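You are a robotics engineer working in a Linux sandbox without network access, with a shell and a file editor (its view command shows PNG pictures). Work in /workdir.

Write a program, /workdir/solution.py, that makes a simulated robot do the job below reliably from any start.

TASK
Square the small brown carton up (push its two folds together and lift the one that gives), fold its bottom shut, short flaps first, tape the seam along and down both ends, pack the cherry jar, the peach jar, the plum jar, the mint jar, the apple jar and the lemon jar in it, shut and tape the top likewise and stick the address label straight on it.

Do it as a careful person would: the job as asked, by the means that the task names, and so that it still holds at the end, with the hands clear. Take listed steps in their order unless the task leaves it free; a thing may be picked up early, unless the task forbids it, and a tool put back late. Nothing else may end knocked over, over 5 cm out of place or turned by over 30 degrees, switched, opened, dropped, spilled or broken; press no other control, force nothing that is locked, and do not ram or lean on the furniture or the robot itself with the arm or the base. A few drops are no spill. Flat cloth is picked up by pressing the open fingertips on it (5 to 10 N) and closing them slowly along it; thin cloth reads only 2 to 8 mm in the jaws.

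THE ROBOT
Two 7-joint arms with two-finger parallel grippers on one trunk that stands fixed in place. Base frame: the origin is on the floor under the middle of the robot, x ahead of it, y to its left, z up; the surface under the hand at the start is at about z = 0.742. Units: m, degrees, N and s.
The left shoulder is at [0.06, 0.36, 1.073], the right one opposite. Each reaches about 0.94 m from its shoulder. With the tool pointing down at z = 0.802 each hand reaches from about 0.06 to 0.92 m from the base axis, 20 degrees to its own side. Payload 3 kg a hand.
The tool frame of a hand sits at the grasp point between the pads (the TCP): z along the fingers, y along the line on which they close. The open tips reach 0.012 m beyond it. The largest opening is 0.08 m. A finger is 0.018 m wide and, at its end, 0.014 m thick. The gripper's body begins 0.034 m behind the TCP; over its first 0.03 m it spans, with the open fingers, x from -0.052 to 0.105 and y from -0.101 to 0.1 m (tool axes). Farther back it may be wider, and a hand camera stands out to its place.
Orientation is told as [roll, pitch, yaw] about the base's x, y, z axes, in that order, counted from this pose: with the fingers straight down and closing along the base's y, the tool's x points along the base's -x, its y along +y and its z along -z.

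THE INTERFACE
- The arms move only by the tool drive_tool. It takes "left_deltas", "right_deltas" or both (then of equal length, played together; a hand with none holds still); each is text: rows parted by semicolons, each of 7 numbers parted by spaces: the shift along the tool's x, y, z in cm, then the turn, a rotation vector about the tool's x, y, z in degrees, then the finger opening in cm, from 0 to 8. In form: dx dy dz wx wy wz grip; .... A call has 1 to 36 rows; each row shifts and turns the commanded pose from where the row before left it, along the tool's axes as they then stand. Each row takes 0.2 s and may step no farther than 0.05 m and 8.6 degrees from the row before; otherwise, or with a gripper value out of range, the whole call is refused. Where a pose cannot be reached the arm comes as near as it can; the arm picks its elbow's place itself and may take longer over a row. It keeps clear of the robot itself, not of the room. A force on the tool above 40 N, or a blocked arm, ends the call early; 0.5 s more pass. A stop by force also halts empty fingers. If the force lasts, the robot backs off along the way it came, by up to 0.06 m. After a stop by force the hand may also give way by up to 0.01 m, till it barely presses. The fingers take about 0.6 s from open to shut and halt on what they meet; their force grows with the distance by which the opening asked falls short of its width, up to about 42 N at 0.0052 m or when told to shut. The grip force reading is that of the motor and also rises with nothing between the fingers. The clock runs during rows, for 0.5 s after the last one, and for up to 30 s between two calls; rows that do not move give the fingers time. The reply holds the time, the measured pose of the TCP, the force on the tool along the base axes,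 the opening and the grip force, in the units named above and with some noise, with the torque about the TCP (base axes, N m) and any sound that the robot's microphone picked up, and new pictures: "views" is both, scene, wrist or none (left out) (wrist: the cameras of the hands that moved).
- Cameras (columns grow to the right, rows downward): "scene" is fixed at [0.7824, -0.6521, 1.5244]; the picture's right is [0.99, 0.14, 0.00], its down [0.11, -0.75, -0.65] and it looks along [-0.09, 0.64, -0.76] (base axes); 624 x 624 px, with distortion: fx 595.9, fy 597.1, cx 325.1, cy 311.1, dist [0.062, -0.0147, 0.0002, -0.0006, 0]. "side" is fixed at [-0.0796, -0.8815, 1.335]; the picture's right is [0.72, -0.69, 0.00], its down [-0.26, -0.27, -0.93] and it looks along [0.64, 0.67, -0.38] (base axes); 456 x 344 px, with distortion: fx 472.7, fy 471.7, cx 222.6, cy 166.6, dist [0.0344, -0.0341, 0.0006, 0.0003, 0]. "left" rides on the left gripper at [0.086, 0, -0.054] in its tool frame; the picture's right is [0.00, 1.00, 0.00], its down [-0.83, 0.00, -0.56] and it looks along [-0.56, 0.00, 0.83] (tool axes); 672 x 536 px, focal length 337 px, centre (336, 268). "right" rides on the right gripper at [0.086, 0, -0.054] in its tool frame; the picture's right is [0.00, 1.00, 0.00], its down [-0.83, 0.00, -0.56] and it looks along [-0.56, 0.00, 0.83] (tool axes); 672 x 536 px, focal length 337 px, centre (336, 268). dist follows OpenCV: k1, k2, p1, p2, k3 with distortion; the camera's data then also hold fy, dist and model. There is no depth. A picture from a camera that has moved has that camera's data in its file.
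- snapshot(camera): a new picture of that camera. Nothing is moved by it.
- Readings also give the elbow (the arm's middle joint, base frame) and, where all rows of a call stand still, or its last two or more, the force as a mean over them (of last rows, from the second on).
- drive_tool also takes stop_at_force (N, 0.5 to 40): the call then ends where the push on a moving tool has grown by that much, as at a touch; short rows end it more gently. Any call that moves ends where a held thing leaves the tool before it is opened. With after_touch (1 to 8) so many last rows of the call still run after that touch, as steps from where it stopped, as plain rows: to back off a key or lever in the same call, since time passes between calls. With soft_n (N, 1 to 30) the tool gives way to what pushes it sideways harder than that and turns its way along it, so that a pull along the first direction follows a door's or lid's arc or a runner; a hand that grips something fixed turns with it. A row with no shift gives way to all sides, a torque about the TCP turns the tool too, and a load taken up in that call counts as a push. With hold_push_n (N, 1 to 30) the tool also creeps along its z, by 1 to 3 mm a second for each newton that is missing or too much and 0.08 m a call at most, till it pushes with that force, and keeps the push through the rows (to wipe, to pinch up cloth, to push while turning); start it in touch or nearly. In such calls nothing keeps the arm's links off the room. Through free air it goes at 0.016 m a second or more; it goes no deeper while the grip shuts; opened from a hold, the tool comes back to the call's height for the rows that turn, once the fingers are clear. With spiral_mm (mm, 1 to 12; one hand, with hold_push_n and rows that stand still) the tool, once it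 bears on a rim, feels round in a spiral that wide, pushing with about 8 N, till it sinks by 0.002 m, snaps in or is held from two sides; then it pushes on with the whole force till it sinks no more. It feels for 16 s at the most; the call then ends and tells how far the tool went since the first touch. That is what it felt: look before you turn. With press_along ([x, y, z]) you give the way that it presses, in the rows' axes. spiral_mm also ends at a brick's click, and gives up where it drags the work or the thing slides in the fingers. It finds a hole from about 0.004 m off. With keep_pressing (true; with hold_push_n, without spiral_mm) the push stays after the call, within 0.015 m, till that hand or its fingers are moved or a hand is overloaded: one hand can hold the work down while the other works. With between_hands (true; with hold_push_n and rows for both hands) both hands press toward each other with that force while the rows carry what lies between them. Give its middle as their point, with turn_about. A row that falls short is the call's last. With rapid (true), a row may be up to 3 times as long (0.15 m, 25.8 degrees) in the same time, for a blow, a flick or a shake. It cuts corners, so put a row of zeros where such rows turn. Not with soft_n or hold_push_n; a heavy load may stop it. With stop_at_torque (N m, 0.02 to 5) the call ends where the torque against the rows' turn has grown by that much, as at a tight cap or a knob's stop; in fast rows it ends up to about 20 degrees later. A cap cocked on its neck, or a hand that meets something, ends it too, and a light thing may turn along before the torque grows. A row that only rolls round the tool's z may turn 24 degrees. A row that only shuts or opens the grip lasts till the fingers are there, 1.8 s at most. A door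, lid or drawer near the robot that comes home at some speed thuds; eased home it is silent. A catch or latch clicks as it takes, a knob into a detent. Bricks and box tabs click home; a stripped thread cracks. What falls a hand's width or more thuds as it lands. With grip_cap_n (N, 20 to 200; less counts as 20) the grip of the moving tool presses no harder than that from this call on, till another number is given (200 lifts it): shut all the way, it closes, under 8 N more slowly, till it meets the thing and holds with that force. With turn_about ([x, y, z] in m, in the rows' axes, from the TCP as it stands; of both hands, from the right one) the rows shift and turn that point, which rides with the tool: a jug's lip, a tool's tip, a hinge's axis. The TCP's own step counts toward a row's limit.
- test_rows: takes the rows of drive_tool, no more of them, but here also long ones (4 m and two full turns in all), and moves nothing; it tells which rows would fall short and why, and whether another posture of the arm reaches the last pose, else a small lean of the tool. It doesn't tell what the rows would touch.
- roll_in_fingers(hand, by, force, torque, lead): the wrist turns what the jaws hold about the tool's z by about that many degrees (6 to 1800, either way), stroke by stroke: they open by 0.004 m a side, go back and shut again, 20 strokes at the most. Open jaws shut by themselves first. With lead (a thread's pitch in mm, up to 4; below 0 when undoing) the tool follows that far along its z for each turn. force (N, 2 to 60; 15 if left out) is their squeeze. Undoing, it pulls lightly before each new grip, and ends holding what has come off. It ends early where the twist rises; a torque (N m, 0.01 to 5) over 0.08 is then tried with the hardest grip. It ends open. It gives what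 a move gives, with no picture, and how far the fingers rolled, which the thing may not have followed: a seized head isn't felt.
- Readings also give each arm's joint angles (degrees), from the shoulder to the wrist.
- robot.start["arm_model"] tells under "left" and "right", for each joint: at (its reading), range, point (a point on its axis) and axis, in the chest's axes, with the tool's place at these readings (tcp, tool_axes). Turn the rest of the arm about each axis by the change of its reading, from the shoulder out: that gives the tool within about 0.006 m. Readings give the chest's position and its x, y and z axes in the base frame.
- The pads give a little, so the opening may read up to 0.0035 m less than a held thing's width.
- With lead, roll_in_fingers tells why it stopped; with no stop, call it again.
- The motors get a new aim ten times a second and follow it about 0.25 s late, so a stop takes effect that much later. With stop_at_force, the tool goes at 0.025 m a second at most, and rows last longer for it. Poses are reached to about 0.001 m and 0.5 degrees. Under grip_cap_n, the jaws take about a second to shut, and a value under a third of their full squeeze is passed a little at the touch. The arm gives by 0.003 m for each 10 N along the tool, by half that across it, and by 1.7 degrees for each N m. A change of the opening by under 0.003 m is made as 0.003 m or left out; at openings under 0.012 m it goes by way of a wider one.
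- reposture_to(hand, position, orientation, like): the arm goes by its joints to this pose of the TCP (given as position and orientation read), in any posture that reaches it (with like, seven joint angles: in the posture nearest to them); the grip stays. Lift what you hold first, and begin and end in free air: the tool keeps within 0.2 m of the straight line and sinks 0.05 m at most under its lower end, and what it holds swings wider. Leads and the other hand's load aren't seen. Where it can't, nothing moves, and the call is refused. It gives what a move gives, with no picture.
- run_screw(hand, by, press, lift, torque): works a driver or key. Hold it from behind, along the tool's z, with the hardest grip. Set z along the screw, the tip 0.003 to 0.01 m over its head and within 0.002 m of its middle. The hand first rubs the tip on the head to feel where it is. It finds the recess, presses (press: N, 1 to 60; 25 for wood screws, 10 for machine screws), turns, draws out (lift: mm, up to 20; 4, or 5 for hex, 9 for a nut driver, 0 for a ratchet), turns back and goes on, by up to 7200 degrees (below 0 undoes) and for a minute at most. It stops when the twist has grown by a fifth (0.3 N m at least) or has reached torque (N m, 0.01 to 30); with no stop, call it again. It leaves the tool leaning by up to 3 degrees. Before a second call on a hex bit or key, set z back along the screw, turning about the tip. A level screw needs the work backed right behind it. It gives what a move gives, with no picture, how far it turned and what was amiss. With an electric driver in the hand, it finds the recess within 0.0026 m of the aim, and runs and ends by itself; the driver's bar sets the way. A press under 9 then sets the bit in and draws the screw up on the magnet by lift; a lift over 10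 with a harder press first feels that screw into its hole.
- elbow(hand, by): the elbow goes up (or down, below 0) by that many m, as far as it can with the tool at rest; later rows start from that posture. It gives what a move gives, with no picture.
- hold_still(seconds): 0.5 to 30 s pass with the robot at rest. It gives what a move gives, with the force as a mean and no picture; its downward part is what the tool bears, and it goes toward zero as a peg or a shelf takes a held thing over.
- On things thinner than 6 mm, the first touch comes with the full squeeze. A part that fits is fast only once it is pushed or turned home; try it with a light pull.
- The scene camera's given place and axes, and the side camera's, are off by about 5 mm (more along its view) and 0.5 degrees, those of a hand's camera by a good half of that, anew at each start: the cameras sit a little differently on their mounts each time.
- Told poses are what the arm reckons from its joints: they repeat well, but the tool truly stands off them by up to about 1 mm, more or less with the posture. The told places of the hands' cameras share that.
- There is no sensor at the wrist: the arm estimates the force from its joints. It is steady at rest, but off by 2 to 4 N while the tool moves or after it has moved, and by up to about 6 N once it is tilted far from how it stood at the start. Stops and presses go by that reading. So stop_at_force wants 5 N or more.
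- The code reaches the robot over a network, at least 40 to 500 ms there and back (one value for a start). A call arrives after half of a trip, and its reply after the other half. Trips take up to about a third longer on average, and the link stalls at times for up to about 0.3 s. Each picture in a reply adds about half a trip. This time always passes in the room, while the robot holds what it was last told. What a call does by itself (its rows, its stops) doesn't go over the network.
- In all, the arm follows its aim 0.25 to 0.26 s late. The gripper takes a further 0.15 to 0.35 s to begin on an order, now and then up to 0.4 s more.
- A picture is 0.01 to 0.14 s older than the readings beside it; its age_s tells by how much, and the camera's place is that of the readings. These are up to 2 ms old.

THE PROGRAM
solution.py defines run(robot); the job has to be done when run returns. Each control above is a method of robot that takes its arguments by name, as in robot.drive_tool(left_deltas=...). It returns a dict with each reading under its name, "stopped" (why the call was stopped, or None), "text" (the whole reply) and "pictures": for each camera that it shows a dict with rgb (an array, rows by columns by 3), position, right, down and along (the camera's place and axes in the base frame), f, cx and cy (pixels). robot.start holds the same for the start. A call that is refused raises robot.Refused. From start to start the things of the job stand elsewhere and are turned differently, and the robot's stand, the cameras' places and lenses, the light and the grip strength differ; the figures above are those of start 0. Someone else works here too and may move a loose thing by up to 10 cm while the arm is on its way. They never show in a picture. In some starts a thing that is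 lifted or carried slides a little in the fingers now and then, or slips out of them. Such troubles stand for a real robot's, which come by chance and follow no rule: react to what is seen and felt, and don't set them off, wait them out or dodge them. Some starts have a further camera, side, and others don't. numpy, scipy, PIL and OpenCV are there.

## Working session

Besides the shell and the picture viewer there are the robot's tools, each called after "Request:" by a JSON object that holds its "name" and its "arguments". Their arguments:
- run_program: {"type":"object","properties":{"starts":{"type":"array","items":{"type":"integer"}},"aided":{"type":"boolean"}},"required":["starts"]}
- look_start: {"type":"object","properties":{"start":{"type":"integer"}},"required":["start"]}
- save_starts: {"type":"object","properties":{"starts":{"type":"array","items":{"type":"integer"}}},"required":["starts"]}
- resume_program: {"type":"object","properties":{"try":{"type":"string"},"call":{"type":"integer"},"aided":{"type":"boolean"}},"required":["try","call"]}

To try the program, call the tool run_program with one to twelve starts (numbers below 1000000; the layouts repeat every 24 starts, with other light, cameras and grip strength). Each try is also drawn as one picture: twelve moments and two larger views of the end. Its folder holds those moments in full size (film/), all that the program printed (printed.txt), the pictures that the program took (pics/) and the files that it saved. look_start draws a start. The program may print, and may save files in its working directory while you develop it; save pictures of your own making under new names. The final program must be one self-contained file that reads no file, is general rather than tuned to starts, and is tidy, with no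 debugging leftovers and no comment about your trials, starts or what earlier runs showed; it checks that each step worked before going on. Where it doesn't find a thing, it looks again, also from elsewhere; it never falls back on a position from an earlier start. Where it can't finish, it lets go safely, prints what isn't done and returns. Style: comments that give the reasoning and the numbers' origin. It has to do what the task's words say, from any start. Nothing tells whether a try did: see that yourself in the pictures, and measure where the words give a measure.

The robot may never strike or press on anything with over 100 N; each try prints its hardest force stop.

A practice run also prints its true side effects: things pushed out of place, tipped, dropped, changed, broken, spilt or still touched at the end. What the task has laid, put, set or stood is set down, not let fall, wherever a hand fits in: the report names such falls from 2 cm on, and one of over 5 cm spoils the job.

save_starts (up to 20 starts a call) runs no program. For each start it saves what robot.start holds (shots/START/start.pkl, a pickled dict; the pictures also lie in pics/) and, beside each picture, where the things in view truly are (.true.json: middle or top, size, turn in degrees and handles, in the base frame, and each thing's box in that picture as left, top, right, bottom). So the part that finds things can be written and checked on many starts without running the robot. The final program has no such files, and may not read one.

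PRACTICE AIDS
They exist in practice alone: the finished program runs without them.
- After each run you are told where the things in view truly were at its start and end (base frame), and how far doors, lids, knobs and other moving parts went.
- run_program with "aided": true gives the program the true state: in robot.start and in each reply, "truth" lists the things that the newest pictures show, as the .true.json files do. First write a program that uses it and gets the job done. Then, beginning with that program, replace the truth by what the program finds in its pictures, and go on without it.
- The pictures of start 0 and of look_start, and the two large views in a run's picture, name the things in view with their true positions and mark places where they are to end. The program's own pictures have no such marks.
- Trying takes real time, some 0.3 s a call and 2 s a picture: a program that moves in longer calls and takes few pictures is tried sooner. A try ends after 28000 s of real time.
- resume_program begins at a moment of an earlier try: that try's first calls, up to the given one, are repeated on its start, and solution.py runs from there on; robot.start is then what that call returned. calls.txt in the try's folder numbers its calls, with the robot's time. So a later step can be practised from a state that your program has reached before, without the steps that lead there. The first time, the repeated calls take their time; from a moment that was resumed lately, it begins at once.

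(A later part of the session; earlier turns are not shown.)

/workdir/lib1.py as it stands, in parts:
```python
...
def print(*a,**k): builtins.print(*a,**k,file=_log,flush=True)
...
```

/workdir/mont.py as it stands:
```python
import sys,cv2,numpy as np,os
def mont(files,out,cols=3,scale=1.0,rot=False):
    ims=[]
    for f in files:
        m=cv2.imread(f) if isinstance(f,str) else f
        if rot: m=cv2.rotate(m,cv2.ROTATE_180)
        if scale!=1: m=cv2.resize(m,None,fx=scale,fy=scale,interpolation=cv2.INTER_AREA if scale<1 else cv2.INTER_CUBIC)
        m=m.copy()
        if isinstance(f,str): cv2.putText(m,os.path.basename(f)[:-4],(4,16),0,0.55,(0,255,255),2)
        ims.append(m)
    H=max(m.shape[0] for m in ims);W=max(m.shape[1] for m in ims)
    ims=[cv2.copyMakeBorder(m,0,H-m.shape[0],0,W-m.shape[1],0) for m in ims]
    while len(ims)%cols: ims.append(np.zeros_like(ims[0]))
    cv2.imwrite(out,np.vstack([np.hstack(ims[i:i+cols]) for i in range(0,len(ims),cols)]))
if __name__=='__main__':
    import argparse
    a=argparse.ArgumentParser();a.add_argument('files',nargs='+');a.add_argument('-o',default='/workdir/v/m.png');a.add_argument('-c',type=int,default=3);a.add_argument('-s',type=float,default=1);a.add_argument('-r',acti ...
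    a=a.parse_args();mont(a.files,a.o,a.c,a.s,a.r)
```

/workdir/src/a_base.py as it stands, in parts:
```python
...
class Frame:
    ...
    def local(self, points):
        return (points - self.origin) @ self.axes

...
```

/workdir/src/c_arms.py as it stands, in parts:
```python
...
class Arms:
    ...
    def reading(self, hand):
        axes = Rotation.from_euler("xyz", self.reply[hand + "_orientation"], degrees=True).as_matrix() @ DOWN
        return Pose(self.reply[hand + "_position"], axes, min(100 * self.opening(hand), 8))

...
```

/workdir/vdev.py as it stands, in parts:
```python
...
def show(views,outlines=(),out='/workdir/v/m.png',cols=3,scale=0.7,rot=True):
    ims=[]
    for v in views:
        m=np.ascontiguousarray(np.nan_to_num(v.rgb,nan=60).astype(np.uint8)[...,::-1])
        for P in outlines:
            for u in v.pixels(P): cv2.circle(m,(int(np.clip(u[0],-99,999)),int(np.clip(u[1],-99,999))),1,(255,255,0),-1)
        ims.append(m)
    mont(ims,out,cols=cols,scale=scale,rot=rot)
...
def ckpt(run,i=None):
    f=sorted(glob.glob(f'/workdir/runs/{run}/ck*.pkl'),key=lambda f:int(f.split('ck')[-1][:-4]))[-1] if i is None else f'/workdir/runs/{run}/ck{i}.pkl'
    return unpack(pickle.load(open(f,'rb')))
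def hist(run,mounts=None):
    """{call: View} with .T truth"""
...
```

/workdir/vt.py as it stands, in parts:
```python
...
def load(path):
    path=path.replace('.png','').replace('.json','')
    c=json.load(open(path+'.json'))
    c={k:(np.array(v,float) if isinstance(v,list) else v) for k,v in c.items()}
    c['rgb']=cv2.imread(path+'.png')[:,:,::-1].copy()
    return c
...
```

```bash
cd /workdir && cat src/a_base.py src/c_arms.py src/e_poses.py
```

```text
"""Squares up a flat carton, tapes it, packs six jars in it, shuts it and labels it.

Units are metres and degrees, finger openings in moves are in cm. All is found with the two hand
cameras; contact is felt as lag, the distance by which a compliant arm stays behind its aim.
"""
import warnings
from contextlib import suppress
from itertools import product

import cv2
import numpy as np
from scipy.optimize import least_squares, linear_sum_assignment
from scipy.spatial.transform import Rotation

warnings.filterwarnings("ignore")  # gimbal lock of level hands, means over hidden pixels

X, Y, Z = np.eye(3)
HANDS = ("left", "right")
SIDE = {"left": 1, "right": -1}
TABLE = 0.742  # height of the work surface, from the robot's description
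TIP = 0.012    # the fingertips reach this far beyond the TCP

# Sizes of the things, as they measure in the pictures.
HALF_L, HALF_W = 0.107, 0.0765  # from the carton's middle to the middle of its walls
WALL_H, FLAP, CARD = 0.09, 0.076, 0.003
JAR_R, JAR_H = 0.023, 0.056
LID_RING = 0.0146               # radius of the coloured ring on a lid
LABEL_L, LABEL_W = 0.114, 0.076
LABEL_Z = TABLE + 0.075         # the label lies on top of its feeder


class Trouble(Exception):
    """A step did not work."""


class Slipped(Trouble):
    """A held thing left the fingers."""


def other(hand):
    return HANDS[hand == "left"]


def vec(*values):
    return np.array(values, float)


def sin(angle):
    return np.sin(np.radians(angle))


def cos(angle):
    return np.cos(np.radians(angle))


def norm(v):
    return np.linalg.norm(v, axis=-1)


def turn(axis, angle):
    return Rotation.from_rotvec(np.asarray(axis, float) / norm(axis) * np.radians(angle)).as_matrix()


DOWN = np.diag([-1.0, 1.0, -1.0])  # the tool's axes at orientation [0, 0, 0]


def down(yaw=0.0, roll=0.0, pitch=0.0):
    """Fingers down and turned by yaw, then leant about the base's x (roll) and y (pitch)."""
    return turn(Y, pitch) @ turn(X, roll) @ turn(Z, yaw) @ DOWN


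def box_corners(xs, ys, zs):
    return np.array([(x, y, z) for x in xs for y in ys for z in zs], float)


class Frame:
    """A level frame: a runs along the heading, n to its left, h up."""

    def __init__(self, x, y, heading, z):
        self.origin, self.heading = vec(x, y, z), heading
        self.axes = turn(Z, heading)
        self.along, self.left = self.axes[:, 0], self.axes[:, 1]

    def at(self, a, n, h=0.0):
        return self.origin + self.axes @ vec(a, n, h)

    def world(self, points):
        return self.origin + points @ self.axes.T

    def local(self, points):
        return (points - self.origin) @ self.axes

    def down(self, yaw=0.0, roll=0.0, pitch=0.0):
        return self.axes @ down(yaw, roll, pitch)

    @property
    def pose(self):
        return vec(*self.origin[:2], self.heading)


# ---------------------------------------------------------------- moving

SHOULDER = {"left": vec(0.06, 0.36, 1.073), "right": vec(0.06, -0.36, 1.073)}


class Pose:
    """Where a hand is to be: the TCP's place, the tool's axes and the finger opening."""

    def __init__(self, place, axes, grip):
        self.place, self.axes, self.grip = np.array(place, float), axes, grip

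    def __add__(self, shift):
        return Pose(self.place + shift, self.axes, self.grip)

    def __sub__(self, shift):
        return self + -shift

    def opened(self, grip):
        return Pose(self.place, self.axes, grip)

    def raised_to(self, z):
        return self + Z * max(z - self.place[2], 0)

    def turned(self, rotation, pivot):
        return Pose(pivot + rotation @ (self.place - pivot), rotation @ self.axes, self.grip)

    def world(self, points):
        return self.place + points @ self.axes.T


def point_at(place, point, axes, grip):
    """The pose that brings a point which rides with the tool to a place."""
    return Pose(place - axes @ point, axes, grip)


def touching(place, normal, axes, grip):
    """The pose in which the fingertips' nearest corners just touch a plane at a place."""
    half = grip / 200
    corners = box_corners((-0.009, 0.009), (-half - 0.014, -half, half, half + 0.014), (TIP,)) @ axes.T
    heights = corners @ normal
    nearest = np.average(corners, 0, np.exp((heights.min() - heights) / 0.002))
    return Pose(place - nearest - normal * (heights.min() - nearest @ normal), axes, grip)


def hand_parts(grip):
    """The hand as convex parts in tool axes, from the robot's description and its pictures."""
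    xs, half = (-0.009, 0.009), grip / 200
    finger = np.vstack([box_corners(xs, (half, half + 0.014), (TIP, 0)),
                        box_corners(xs, (half, half + 0.013, half + 0.026), (-0.02, -0.034))])
    boxes = [((-0.031, 0.031), (-0.05, 0.05), (-0.1, -0.034)), ((-0.022, 0.022), (-0.101, 0.101), (-0.1, -0.034)),
             ((-0.052, -0.028), (-0.016, 0.016), (-0.077, -0.04)),   # a lump opposite the camera
             ((0.079, 0.105), (-0.013, 0.013), (-0.075, -0.049)),    # the camera
             ((0.03, 0.08), (-0.01, 0.01), (-0.085, -0.07)),         # its bracket
             ((-0.045, 0.045), (-0.045, 0.045), (-0.25, -0.1))]      # the wrist
    return [finger, finger * (1, -1, 1)] + [
        box_corners(*(np.linspace(low, high, int((high - low) / 0.02) + 2) for low, high in box)) for box in boxes]


def spare_reach(hand, pose):
    """By the arm's model the wrist lies 0.21 m behind the TCP and 0.088 m aside, up to 0.719 m from the shoulder."""
    way = (pose.world(-0.21 * Z) - SHOULDER[hand]) @ pose.axes
    return 0.719 - np.hypot(way[2], norm(way[:2]) - 0.088)


def bearing(hand, place):
    away = place - SHOULDER[hand]
    return np.degrees(np.arctan2(away[1], away[0]))


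def yaw_of(hand, pose):
    """The yaw of a hand that points about down, within the turn that its last joint allows (-209 to 119)."""
    yaw, middle = np.degrees(np.arctan2(-pose.axes[0, 1], pose.axes[1, 1])), bearing(hand, pose.place) - 45 * SIDE[hand]
    return middle + (yaw - middle + 180) % 360 - 180


class Arms:
    """Drives the hands through poses. Rows chain from the aim, not from the reading, so a push is kept up."""

    def __init__(self, robot):
        self.robot, self.reply = robot, robot.start
        self.aim = {hand: self.reading(hand) for hand in HANDS}
        self.mounts = {hand: np.zeros(6) for hand in HANDS}
        self.sounds = ""

    def reading(self, hand):
        axes = Rotation.from_euler("xyz", self.reply[hand + "_orientation"], degrees=True).as_matrix() @ DOWN
        return Pose(self.reply[hand + "_position"], axes, min(100 * self.opening(hand), 8))

    def opening(self, hand):
        return max(self.reply[hand + "_opening"], 0)

    def lag(self, hand, point=np.zeros(3)):
        """How far a point of the tool stays from its aim: about 0.5 mm for each newton."""
        return self.reading(hand).world(point) - self.aim[hand].world(point)

    def note(self, reply, hands, expected_stop=False):
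        self.reply = reply
        self.sounds += " ".join(line for line in reply["text"].split("\n") if "heard" in line)
        failed = reply["stopped"] or next((line for line in reply["text"].split("\n") if "short by" in line), None)
        for hand in hands if failed else ():
            self.aim[hand] = self.reading(hand).opened(self.aim[hand].grip)
        if failed and not (expected_stop and reply["stopped"]):
            raise (Slipped if "left the tool" in failed else Trouble)(failed)

    def go(self, hand, *poses, **options):
        self.together({hand: poses}, **options)

    def both(self, poses_of, **options):
        self.together({hand: poses_of(hand) for hand in HANDS}, **options)

    def together(self, ways, step=0.04, swing=8.0, wait=0, **options):
        """Straight from pose to pose, at most step and swing a row, then wait rows at rest."""
        stops = {hand: [self.aim[hand]] for hand in ways}
        for goals in zip(*ways.values()):
            legs = [(hand, stops[hand][-1], goal) for hand, goal in zip(ways, goals)]
            turns = [Rotation.from_matrix(start.axes.T @ goal.axes) for _, start, goal in legs]
            count = max(1, *(norm(goal.place - start.place) / step for _, start, goal in legs),
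                        *(np.degrees(rotation.magnitude()) / swing for rotation in turns))
            for share in np.linspace(0, 1, int(np.ceil(count - 1e-6)) + 1)[1:]:
                for (hand, start, goal), rotation in zip(legs, turns):
                    axes = start.axes @ Rotation.from_rotvec(rotation.as_rotvec() * share).as_matrix()
                    stops[hand].append(Pose(start.place + (goal.place - start.place) * share, axes, goal.grip))
        stops = {hand: poses + poses[-1:] * wait for hand, poses in stops.items()}
        for first in range(0, len(next(iter(stops.values()))) - 1, 36):
            rows = {}
            for hand, poses in stops.items():
                part = poses[first:first + 37]
                rows[hand + "_deltas"] = "; ".join(map(self.row, part, part[1:]))
                self.aim[hand] = part[-1]
            self.note(self.robot.drive_tool(**rows, **options), ways, "stop_at_force" in options)
            if self.reply["stopped"]:
                break

    @staticmethod
    def row(start, goal):
        rotation = Rotation.from_matrix(start.axes.T @ goal.axes).as_rotvec(degrees=True)
        return " ".join(f"{value:.4f}" for value in (*100 * (goal.place - start.place) @ start.axes, *rotation, goal.grip))

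    def shift(self, hand, by, **options):
        self.go(hand, self.aim[hand] + by, **options)

    def press(self, hand, direction, lag, point=np.zeros(3)):
        """Moves on till a point of the tool lags by that much. Returns the way to the touch and the aim's whole way."""
        free, gone, behind, touches = self.lag(hand, point), 0, 0, []
        while behind < lag - 0.0004 and len(touches) < 4:  # what gives way to four pushes would only slide off
            if gone > 0.03:
                raise Trouble("nothing is felt where the carton should be")
            gone += lag - behind
            self.shift(hand, direction * (lag - behind), step=0.002, wait=2)
            behind = (free - self.lag(hand, point)) @ direction
            touches += [gone - behind] * int(behind > 0.0018)  # less may be the joints' friction
        return touches[0], gone

    def set_grip(self, hand, grip, **options):
        self.go(hand, self.aim[hand].opened(grip), wait=2, **options)

    def repose(self, hand, pose, like=None):
        """Through free air by the joints, into the posture nearest to like; else elbow up."""
        if like is None:
            heading = -SIDE[hand] * bearing(hand, pose.place)
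            like = (heading, 15, 0, 115, 0, 52, heading + SIDE[hand] * yaw_of(hand, pose))
        orientation = Rotation.from_matrix(pose.axes @ DOWN).as_euler("xyz", degrees=True)
        self.note(self.robot.reposture_to(hand=hand, position=pose.place.tolist(), orientation=orientation.tolist(),
                                          like=[float(angle) for angle in like]), [hand])
        self.aim[hand] = pose.opened(self.aim[hand].grip)

    def view(self, hand, picture, held=()):
        """A picture with both hands, the other forearm and what is held (corners in tool axes) blanked out."""
        margin = box_corners(*[(-0.004, 0.004)] * 3)
        hiding = [self.reading(hand).world(part) for part in held]
        for each in HANDS:
            pose = self.reading(each)
            parts = hand_parts(pose.grip)[:5 if each == hand else None]  # the rest lies behind its own camera
            hiding += [pose.world((part[:, None] + margin).reshape(-1, 3)) for part in parts]
            if each != hand:
                joints = (pose.world(-0.21 * Z), self.reply[each + "_elbow"])
                hiding.append(np.vstack([joint + box_corners(*[(-0.07, 0.07)] * 3) for joint in joints]))
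        return View(hand, picture, hiding, self.mounts[hand])

    def look(self, *hands, held=()):
        return [self.view(hand, self.robot.snapshot(camera=hand)["pictures"][hand], held) for hand in hands]


# ---------------------------------------------------------------- the hands on the carton
# A standing carton's frame has a along the seam, away from the robot, and h = 0 at the long flaps' creases.

BOTTOM_UP = TABLE + FLAP + WALL_H + 0.0005  # it stands on its open top flaps
UPRIGHT = TABLE + WALL_H + 0.0025           # it stands on its shut bottom
PINCH = 0.058                               # a flap is pinched this far from its crease
PINCH_TWIST = 15                            # the hand's slant in the flap's plane, which keeps the wrist off its singularity


def squeeze_poses(flat, angle, push, heights):
    """Both hands at the folds of the lying carton when it is open by angle, each aimed push into it.

    The left fingers, shut, block the left fold with the edge of their tips. The right hand hooks the
    right fold with one finger and lifts it round the lower end of the right wall.
    """
    # The rising left wall passes under the lump on the left hand, which then backs off and serves as its stop.
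    back = max(0, 0.04 - 0.055 * cos(angle) / sin(angle))
    # The hook stays a little below the fold, so that it cannot slip over it.
    lift = 0.15 * (sin(angle) - sin(2)) - np.interp(angle, [20, 60, 90], [0, 0.004, 0.006])
    inward = 0.15 * (1 - cos(angle)) - np.interp(angle, [10, 90], [0, 0.003])
    blocker = flat.down(-90, np.interp(angle, [10, 30], [-4, 0]))  # once upright, its camera clears the tape gun
    return {"left": point_at(flat.at(0, FOLD + back - push, heights["left"]), vec(-0.009, 0, TIP), blocker, 0),
            "right": point_at(flat.at(0, inward + push - FOLD, heights["right"] + lift), vec(0, -0.04, TIP),
                              flat.down(0, 15), 8)}


def shear_pose(box, hand, angle, offset, lean, reach=PINCH):
    """A hand on the long flap of a standing carton whose corners stand at angle, offset along that flap.

    The flap is bent outward by lean, or the two hands would not get past each other.
    """
    side = SIDE[hand]
    crease = box.at(side * HALF_W * cos(angle) + offset, side * HALF_W * sin(angle))
    return Pose(crease + reach * Z, box.down(pitch=PINCH_TWIST), 0).turned(turn(box.along, -side * lean), crease)


def flap_way(outward, angle):
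    """Along a flap from its crease, and out of its outer face. At 0 it is upright, at 90 shut."""
    return Z * cos(angle) - outward * sin(angle), outward * cos(angle) + Z * sin(angle)


def on_flap(crease, outward, angle, distance, axes, grip, face=1):
    along, normal = flap_way(outward, angle)
    return touching(crease + along * distance + face * normal * CARD / 2, face * normal, axes, grip)


def splay_pose(box, hand, angle):
    """Shut fingers on the inner face of a long flap."""
    side = SIDE[hand]
    axes = box.down(-90 * side, -side * np.interp(angle, [-40, 10], [0, 15]))
    return on_flap(box.at(0, side * HALF_W), side * box.left, angle, 0.06, axes, 0, face=-1)


def crease_pose(box, skew, hand, angle):
    """Shut fingers on the outer face of a short flap: the left hand on the far one, the right on the near one."""
    side = SIDE[hand]
    # Off the middle the pushes would skew the carton, so the hands make room for each other by leaning apart.
    if hand == "left":
        axes = box.down(-180, np.interp(angle, [0, 80], [-18, -8]), np.interp(angle, [0, 70], [0, 17]))
    else:
        axes = box.down(0, np.interp(angle, [0, 80], [10, 8]), np.interp(angle, [0, 70], [-10, -15]))
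    crease = box.at(side * HALF_L, 0, -0.0035)  # a card lower than the long flaps' creases
    distance = np.interp(angle, [-20, 20, 100], [0.063, 0.055, 0.047])
    return on_flap(crease, side * turn(Z, -skew) @ box.along, angle, distance, axes, 0)


def fold_pose(box, hand, angle):
    """Open fingers on the outer face of a long flap. A flap that is spread far rides on their sides."""
    side, left = SIDE[hand], hand == "left"
    lean = np.interp(angle, [-88, -65, 0, 80], [20, 30, 30, 40 if left else 42])  # less at first: the camera is low
    outward, steep = side * box.left, max(angle, -lean)
    crease = box.at(-0.025 if left else 0.035, side * HALF_W)
    crease = crease + FLAP * (flap_way(outward, angle)[0] - flap_way(outward, steep)[0])
    axes = box.down(-90 * side, -side * lean)
    return on_flap(crease, outward, steep, np.interp(angle, [-30, 20], [0.062, 0.042 if left else 0.05]), axes, 8)


def rim_pose(box, a, n, lean):
    """Open fingers on the carton's top, leaning outward. Their pads grip only up to a lean of 12 degrees."""
    side = np.sign(n)
    return touching(box.at(a, n, CARD / 2), Z, box.down(-90 * side, -lean * side), 8)


def clamp_pose(hand, middle, heading, roll, push):
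    """A level hand whose open fingertips press flat on a long wall, where their pads grip."""
    side, axes = SIDE[hand], turn(Z, heading) @ turn(Y, roll)
    place = middle + axes @ Y * side * (HALF_W + CARD / 2 + TIP - push)
    return Pose(place, axes @ np.column_stack([-Z, side * X, -side * Y]), 4)


TAIL = 0.053     # the tape runs a little over half way down each end, as the leaflet shows
GUN_GRIP = 0.05  # along the handle, near the gun's balance point
ROLLER = vec(GUN_ROLLER[0] - GUN_GRIP, -GUN_ROLLER[1], 0)  # in the axes of the hand that holds the gun


def gun_pose(box, a, h, pitch, n=0.0):
    """The left hand with the gun's roller at a place. At pitch 90 the gun points down, at more back to the robot."""
    nose = box.along * cos(pitch) - Z * sin(pitch)
    return point_at(box.at(a, n, h), ROLLER, np.column_stack([nose, np.cross(-box.left, nose), -box.left]), 0)


LABEL_BITE = 0.015  # how far the fingertips reach over the label's end


def label_pose(tip, heading, slant, grip):
    """The right hand, 37 degrees from level and closing up and down, with its fingertips at a place.

    slant turns the fingers to the right in the plane in which they pinch.
    """
    return point_at(tip, TIP * Z, turn(Z, heading) @ down(90, 0, 37 - 90) @ turn(Y, slant), grip)
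```

```bash
cd /workdir && cat devtail.py; cat L C D mk; for s in 15 19; do tail -12 runs/061_start$s/log.txt 2>/dev/null || ls runs | tail -14; done
```

```text
# ================================================================ DEV
import sys, pickle, os, traceback, glob
np.set_printoptions(precision=4, suppress=True, linewidth=250)
_log = open("log.txt", "w")
def log(*a): print(*a, file=_log, flush=True)
def _pack(o):
    if isinstance(o, Frame): return ("F", *o.pose, o.origin[2])
    if isinstance(o, Pose): return ("P", o.place, o.axes, o.grip)
    if isinstance(o, dict): return {k: _pack(v) for k, v in o.items() if k not in ("robot", "pictures", "truth", "arms", "room")}
    return o
def _unpack(o):
    if isinstance(o, tuple) and o and isinstance(o[0], str): return {"F": Frame, "P": Pose}[o[0]](*o[1:])
    if isinstance(o, dict): return {k: _unpack(v) for k, v in o.items()}
    return o
def _where():
    f = sys._getframe(2); out = []
    while f and len(out) < 2:
        if isinstance(f.f_locals.get("self"), Job) and f.f_code.co_name[0] != "<": out.append("%s:%d" % (f.f_code.co_name, f.f_lineno))
        f = f.f_back
    return " ".join(out[:1])
class Proxy:
    def __init__(s, r): s.r, s.start, s.Refused, s.n, s.T, s.job, s.hist = r, r.start, r.Refused, 0, {}, None, []; s.truth(r.start)
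    def truth(s, rep):
        for t in rep.get("truth", []): s.T[t["name"].replace("small brown ", "")] = dict(t, n=s.n)
    def __getattr__(s, name):
        def call(**k):
            s.n += 1; w = _where(); rep = getattr(s.r, name)(**k); s.truth(rep)
            if name == "snapshot":
                if k["camera"] in HANDS: s.hist.append((s.n, k["camera"], {a: b for a, b in s.job.arms.reply.items() if a not in ("pictures", "truth")}, dict(s.T)))
                return rep
            hands = [k["hand"]] if "hand" in k else [h for h in HANDS if h + "_deltas" in k]
            line = "%d %s %s" % (s.n, w, "RP" if name == "reposture_to" else "")
            for h in hands:
                p = np.array(rep[h + "_position"]); lag = (p - (np.array(k["position"]) if "position" in k else s.job.arms.aim[h].place)) * 1000
                line += " |%s %.3f,%.3f,%.3f lag %.1f,%.1f,%.1f F %.0f,%.0f,%.0f g%.1f q%s" % (h[0], *p, *lag, *rep[h + "_wrist_force"], rep[h + "_opening"] * 1000, ",".join("%.0f" % q for q in rep[h + "_joint angles"]))
            if "left" in hands and abs(rep["left_opening"] - 0.022) < 0.003 and "position" not in k:
                from_ = s.job.arms.reply; s.job.arms.reply = rep; A = s.job.arms; line += " ROL %.1f,%.1f,%.1f T%.2f" % (*(A.lag("left", ROLLER) @ s.job.box.axes * 1000), np.dot(rep["left_torque"], s.job.box.left)); A.reply = from_
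            log(line, *[l for l in rep["text"].split("\n") if "heard" in l or "short by" in l], "STOP " + rep["stopped"] if rep["stopped"] else "")
            if TRACE and TRACE in w: log("       ", s.state())
            return rep
        return call
    def state(s, snap=True):
        if not s.T: return ""
        if snap: s.snapshot(camera="scene")
        T = s.T; out = "TRUTH"
        if "carton left wall" in T and "carton right wall" in T:
            l, r = (np.array(T["carton %s wall" % k]["centre"]) for k in ("left", "right")); c = (l + r) / 2
            out += " box %.4f %.4f %.4f psi %.1f age %d" % (*c, (np.degrees(np.arctan2(*(l - r)[1::-1])) + 90) % 180 - 90, s.n - min(T["carton %s wall" % k]["n"] for k in ("left", "right")))
        if "carton" in T: out += " ctn %s y%s t%s" % (T["carton"]["centre"], T["carton"]["yaw"], T["carton"]["tilt"])
        out += " " + " ".join("".join(w[:2] for w in k.split()[1:3]) + " %.0f" % t["now"] for k, t in T.items() if "now" in t and t["n"] > s.n - 4)
        return out
    def things(s):
        return " ".join("%s %s%s" % (k[:5], ",".join("%.3f" % v for v in t.get("handles", [t["centre"]])[0]), " y%s t%s" % (t["yaw"], t["tilt"]) if "jar" not in k or t["tilt"] > 2 else "") for k, t in s.T.items() if "carton" not in k and "feeder" not in k and "centre" in t)
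_locate = locate
def locate(views, shape, *a, **k):
    F, extra, share = _locate(views, shape, *a, **k)
    log("  LOC %s %s %.4f %.4f %.1f" % (_where(), shape.__name__, *F.pose), np.round(extra, 3 if "gun" in shape.__name__ else 1), "share %.2f" % share)
    if "top" in shape.__name__ or "lying" in shape.__name__: log("     ", PROXY.state(PROXY.n > 8))
    return F, extra, share
_notice = Room.notice_jars
def _notice2(self, *a, **k):
    seen = _notice(self, *a, **k)
    log("  JARS", *["%s %s" % (n[:3], ",".join("%.1f" % v for v in (self.jars[n][:2] - PROXY.T[n + " jar"]["centre"][:2]) * 1000) if n + " jar" in PROXY.T else self.jars[n][:2]) for n in seen])
    return seen
Room.notice_jars = _notice2
def run(robot):
    global PROXY
    P = PROXY = Proxy(robot); first = 0
    if RESUME:
        cks = [(pickle.load(open("/workdir/runs/%s/ck%d.pkl" % r, "rb")), r) for r in RESUME]
        ck, (src, first) = min(cks, key=lambda c: sum(norm(np.subtract(c[0]["arms"]["reply"][h + "_position"], robot.start[h + "_position"])) for h in HANDS) + 1e-4 * abs(c[0]["arms"]["reply"]["clock"] - robot.start.get("clock", 0)))
        log("resumed from", src, first); P.n = ck["n"]; P.T = ck["T"]; P.start = ck["arms"]["reply"]
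    job = P.job = Job(P)
    if RESUME:
        for o, k in ((job, "job"), (job.arms, "arms"), (job.room, "room")): o.__dict__.update(_unpack(ck[k]))
    try:
        if EXP: exec(EXP, dict(globals(), job=job, arms=job.arms, P=P, src=src if RESUME else None))
        for i, (name, step) in enumerate(job.steps()):
            if i < first: continue
            pickle.dump(dict(job=_pack(job.__dict__), arms=_pack(job.arms.__dict__), room=_pack(job.room.__dict__), n=P.n, T=P.T), open("ck%d.pkl" % i, "wb"))
            if i > LAST: break
            log("== STEP %d %s (call %d, t %.0f)" % (i, name, P.n, job.arms.reply["clock"]))
            step()
            log("   ", P.state()); log("   ", P.things())
            if i == 0: log("    room", job.room.front, job.room.right, job.room.wall, "work", job.work.pose, "mounts", *job.arms.mounts.values(), "jars", *["%s %s" % (n[:3], p[:2]) for n, p in job.room.jars.items()])
        log("== END OK t %.0f" % job.arms.reply["clock"])
    except (Trouble, robot.Refused) as e:
        log("== TROUBLE", str(e)[:110], [f.name + ":%d" % f.lineno for f in traceback.extract_tb(e.__traceback__)][1:]); log("   ", P.state()); log("   ", P.things())
        if LET_GO: job.let_go()
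    except Exception:
        log("== CRASH", traceback.format_exc())
    pickle.dump(P.hist, open("hist.pkl", "wb"))
#!/bin/bash
# L RUNDIR [filter]: show log ; L -s RUN: summary of all starts of a run
if [ "$1" = -s ]; then for d in /workdir/runs/$2_*; do echo "# $(basename $d)"; grep -E "${3:-==}" $d/log.txt | tail -${4:-1} | cut -c1-${W:-230}; done; exit; fi
d=$(ls -d /workdir/runs/$1); shift; cut -c1-${W:-230} $d/log.txt | ${@:-cat}
#!/bin/bash
# compact log: C RUNDIR FROM_PATTERN [sed range end]
sed -n "/$2/,${3:-\$}p" /workdir/runs/$1/log.txt | grep -v "^    cherr" | sed -E "s/ F [-0-9,]+//g; s/0\.([0-9]{3})/.\1/g; s/^([0-9]+) [a-z_]+:/\1 :/; s/STOP stopped in/STOP/; ${Q:+s/ q[-0-9,]+//g}" | cut -c1-${W:-200}
#!/bin/bash
# D RUNDIR: gun log, terse
grep -v "^    cherr" /workdir/runs/$1/log.txt | sed -E "s/ q[-0-9,]+//g; s/0\.([0-9]{3})/.\1/g; s/^([0-9]+) [a-z_]*:?/\1 /; s/\|l [-0-9.,]+ lag [-0-9.,]+ //; s/TRUTH box//; s/age.*//" | cut -c1-${W:-120}
#!/usr/bin/env python3
"""mk final | mk LAST [folder:step ...]   env: TRACE, LETGO, EXP=file"""
import sys,glob,pickle,os
src=''.join(open(f).read() for f in sorted(glob.glob('/workdir/src/*.py')))
if sys.argv[1]!='final':
    res=[(a.split(':')[0],int(a.split(':')[1])) for a in sys.argv[2:]]; E=os.environ
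    src+=open('/workdir/devtail.py').read()+f'\nLAST={int(sys.argv[1])}\nRESUME={res}\nLET_GO={bool(E.get("LETGO"))}\nTRACE={E.get("TRACE","")!r}\nEXP={open(E["EXP"]).read() if "EXP" in E else ""!r}\n'
    for r in res: print(r,'resume call',pickle.load(open('/workdir/runs/%s/ck%d.pkl'%r,'rb'))['n'])
compile(src,'solution.py','exec'); open('/workdir/solution.py','w').write(src)
== CRASH Traceback (most recent call last):
  File "solution.py", line 1598, in run
    log("   ", P.state()); log("   ", P.things())
                                      ~~~~~~~~^^
  File "solution.py", line 1567, in things
    return " ".join("%s %s%s" % (k[:5], ",".join("%.3f" % v for v in t.get("handles", [t["centre"]])[0]), " y%s t%s" % (t["yaw"], t["tilt"]) if "jar" not in k or t["tilt"] > 2 else "") for k, t in s.T.items() if "carton" not in k and "feeder" not in k and "centre" in t)
           ~~~~~~~~^^^^^^^^^^^^^^^^^^^^^^^^^^^^^^^^^^^^^^^^^^^^^^^^^^^^^^^^^^^^^^^^^^^^^^^^^^^^^^^^^^^^^^^^^^^^^^^^^^^^^^^^^^^^^^^^^^^^^^^^^^^^^^^^^^^^^^^^^^^^^^^^^^^^^^^^^^^^^^^^^^^^^^^^^^^^^^^^^^^^^^^^^^^^^^^^^^^^^^^^^^^^^^^^^^^^^^^^^^^^^^^^^^^^^^^^^^^^^^^^^^^^^^^^^^^
  File "solution.py", line 1567, in <genexpr>
    return " ".join("%s %s%s" % (k[:5], ",".join("%.3f" % v for v in t.get("handles", [t["centre"]])[0]), " y%s t%s" % (t["yaw"], t["tilt"]) if "jar" not in k or t["tilt"] > 2 else "") for k, t in s.T.items() if "carton" not in k and "feeder" not in k and "centre" in t)
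                                                                                                                        ~^^^^^^^
KeyError: 'yaw'

== CRASH Traceback (most recent call last):
  File "solution.py", line 1598, in run
    log("   ", P.state()); log("   ", P.things())
                                      ~~~~~~~~^^
  File "solution.py", line 1567, in things
    return " ".join("%s %s%s" % (k[:5], ",".join("%.3f" % v for v in t.get("handles", [t["centre"]])[0]), " y%s t%s" % (t["yaw"], t["tilt"]) if "jar" not in k or t["tilt"] > 2 else "") for k, t in s.T.items() if "carton" not in k and "feeder" not in k and "centre" in t)
           ~~~~~~~~^^^^^^^^^^^^^^^^^^^^^^^^^^^^^^^^^^^^^^^^^^^^^^^^^^^^^^^^^^^^^^^^^^^^^^^^^^^^^^^^^^^^^^^^^^^^^^^^^^^^^^^^^^^^^^^^^^^^^^^^^^^^^^^^^^^^^^^^^^^^^^^^^^^^^^^^^^^^^^^^^^^^^^^^^^^^^^^^^^^^^^^^^^^^^^^^^^^^^^^^^^^^^^^^^^^^^^^^^^^^^^^^^^^^^^^^^^^^^^^^^^^^^^^^^^^
  File "solution.py", line 1567, in <genexpr>
    return " ".join("%s %s%s" % (k[:5], ",".join("%.3f" % v for v in t.get("handles", [t["centre"]])[0]), " y%s t%s" % (t["yaw"], t["tilt"]) if "jar" not in k or t["tilt"] > 2 else "") for k, t in s.T.items() if "carton" not in k and "feeder" not in k and "centre" in t)
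                                                                                                                        ~^^^^^^^
KeyError: 'yaw'
```

```bash
cd /workdir && python3 - <<'E'
import pickle
for s in (15,19,12):
    h=pickle.load(open(f'runs/061_start{s}/hist.pkl','rb'))
    T=h[-1][3]
    print(s,[ (k,{a:b for a,b in t.items() if a not in('box',)}) for k,t in T.items() if 'yaw' not in t and 'now' not in t])
E
grep -n "STEP" runs/061_start19/log.txt | tail -3; grep -n STEP runs/061_start15/log.txt | tail -2; ls runs/061_start12 runs/061_start12/film; cat vdev.py
```

```text
15 [('small yellow t-shirt', {'name': 'small yellow t-shirt', 'centre': [0.821, -0.735, 0.744], 'corners': [[0.59, -0.901, 0.744], [0.936, -0.987, 0.745], [0.936, -0.483, 0.745], [0.59, -0.568, 0.744]], 'top_z': 0.75, 'own_corners': [[0.59, -0.568, 0.744], [0.59, -0.901, 0.744], [0.936, -0.987, 0.745], [0.936, -0.483, 0.745]], 'lies_open': 1.0, 'neck': [1.024, -0.735, 0.744], 'n': 358})]
19 [('small yellow t-shirt', {'name': 'small yellow t-shirt', 'centre': [0.821, -0.735, 0.744], 'corners': [[0.589, -0.902, 0.744], [0.936, -0.988, 0.745], [0.936, -0.483, 0.745], [0.589, -0.569, 0.744]], 'top_z': 0.75, 'own_corners': [[0.589, -0.569, 0.744], [0.589, -0.902, 0.744], [0.936, -0.988, 0.745], [0.936, -0.483, 0.745]], 'lies_open': 1.0, 'neck': [1.024, -0.735, 0.744], 'n': 464})]
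12 []
381:== STEP 9 fold the top shut (call 372, t 623)
413:== STEP 10 tape the top (call 403, t 679)
463:== STEP 11 stick the label on (call 454, t 768)
259:== STEP 7 spread the long top flaps (call 250, t 423)
274:== STEP 8 pack the jars (call 266, t 444)
runs/061_start12:
calls.txt
ck0.pkl
ck1.pkl
ck10.pkl
ck11.pkl
ck2.pkl
ck3.pkl
ck4.pkl
ck5.pkl
ck6.pkl
ck7.pkl
ck8.pkl
ck9.pkl
film
film.png
hist.pkl
log.txt
pics
printed.txt
solution.py

runs/061_start12/film:
00_0s.png
01_64s.png
02_145s.png
03_254s.png
04_394s.png
05_480s.png
06_537s.png
07_698s.png
08_819s.png
09_923s.png
10_984s.png
11_1033s.png
"""offline access to saved pictures as View objects"""
import sys,glob,json,pickle,cv2,numpy as np
def build(parts=None):
    return ''.join(open(f).read() for f in sorted(glob.glob('/workdir/src/*.py')))
exec(build())
np.set_printoptions(precision=4,suppress=True,linewidth=200)
def finger_hulls(p,R,g):
    F=np.array([(x,y,z) for x in(-.013,.013) for y,z in((-.004,.016),(.018,.016),(.03,-.02),(.03,-.05),(-.004,-.05))])
    return [p+((F+[0,g/2,0])*[1,s,1])@R.T for s in(1,-1)]
def loadv(path,g=0.08,mount=np.zeros(6)):
    c=json.load(open(path+'.json')); c['rgb']=cv2.imread(path+'.png')[:,:,::-1].copy()
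    A=np.column_stack([c['right'],c['down'],c['along']]); C=np.column_stack([(0,1,0),(-.827,0,-.563),(-.563,0,.827)]); R=A@np.linalg.inv(C); p=np.array(c['position'])-R@(0.086,0,-0.054)
    return View(path.split('_')[-1],c,finger_hulls(p,R,g),mount)
def survey(s):
    d=glob.glob(f'/workdir/runs/051_start{s}')[0]
    return [loadv(f[:-4]) for f in sorted(glob.glob(d+'/pics/*t.png'))],pickle.load(open(d+'/truth.pkl','rb'))
NAMES='cherry peach plum mint apple lemon'.split()
from mont import mont
def show(views,outlines=(),out='/workdir/v/m.png',cols=3,scale=0.7,rot=True):
    ims=[]
    for v in views:
        m=np.ascontiguousarray(np.nan_to_num(v.rgb,nan=60).astype(np.uint8)[...,::-1])
        for P in outlines:
            for u in v.pixels(P): cv2.circle(m,(int(np.clip(u[0],-99,999)),int(np.clip(u[1],-99,999))),1,(255,255,0),-1)
        ims.append(m)
    mont(ims,out,cols=cols,scale=scale,rot=rot)
def unpack(o):
    if isinstance(o,tuple) and o and isinstance(o[0],str): return {"F":Frame,"P":Pose}[o[0]](*o[1:])
    if isinstance(o,dict): return {k:unpack(v) for k,v in o.items()}
    return o
def ckpt(run,i=None):
    f=sorted(glob.glob(f'/workdir/runs/{run}/ck*.pkl'),key=lambda f:int(f.split('ck')[-1][:-4]))[-1] if i is None else f'/workdir/runs/{run}/ck{i}.pkl'
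    return unpack(pickle.load(open(f,'rb')))
def hist(run,mounts=None):
    """{call: View} with .T truth"""
    H=pickle.load(open(f'/workdir/runs/{run}/hist.pkl','rb')); files=[f for f in sorted(glob.glob(f'/workdir/runs/{run}/pics/*t.png')) if not f.split('/')[-1].startswith('000')][-len(H):]
    mounts=mounts or ckpt(run)['arms']['mounts']; out={}
    for (n,cam,rep,T),f in zip(H,files):
        assert f.endswith(cam+'.png')
        c=json.load(open(f[:-4]+'.json')); c['rgb']=cv2.imread(f)[:,:,::-1].copy()
        class R: start=rep
        A=Arms(R); A.mounts=mounts; v=out[n]=A.view(cam,c); v.T=T; v.file=f; v.arms=A
    return out
```

```bash
cd /workdir && sed -i 's/and "centre" in t)/and "yaw" in t)/' devtail.py
grep -n "tape:" runs/061_start12/log.txt | cut -c1-60 | head -20; python3 - <<'E'
from vdev import *
vs=[]
for s in (12,19):
    H=hist(f'061_start{s}')
    for n,v in H.items():
        p=v.arms.reading(v.hand).place
        box=ckpt(f'061_start{s}',6)['job']['box']
        l=box.local(p)
        if abs(abs(l[0])-0.14)<0.03 and abs(l[1])<0.04: print(s,n,v.hand,l); vs.append(v)
show(vs,cols=4,scale=0.7,rot=False)
E
```

```text
204:196 tape:1325  |r 0.640,0.022,1.021 lag 0.5,0.1,0.7 F 1,
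205:197 tape:1327 RP |r 0.488,0.025,1.018 lag 0.1,-0.1,-0.7 
206:198 tape:1328 RP |l 0.741,0.145,1.019 lag -0.7,-0.4,0.1 
207:199 tape:1329  |l 0.741,0.146,1.019 lag 0.1,0.6,0.1 F 0,
428:418 tape:1325  |r 0.652,0.014,0.946 lag 0.2,-0.5,0.3 F 2
429:419 tape:1327 RP |r 0.500,0.016,0.944 lag 0.4,0.7,-0.8 F
430:420 tape:1328 RP |l 0.752,0.141,0.945 lag 0.4,1.1,0.6 F 
431:421 tape:1329  |l 0.751,0.140,0.945 lag -0.5,0.4,0.6 F -
12 200 left [0.1403 0.0112 0.1101]
12 201 right [-0.1391 -0.0091  0.1094]
12 422 left [0.1472 0.0018 0.0366]
12 423 right [-0.1315 -0.0226  0.0352]
19 221 left [0.1387 0.0086 0.1097]
19 222 right [-0.1413 -0.011   0.11  ]
19 445 left [0.1334 0.0041 0.0357]
19 446 right [-0.1468 -0.0112  0.0355]
```

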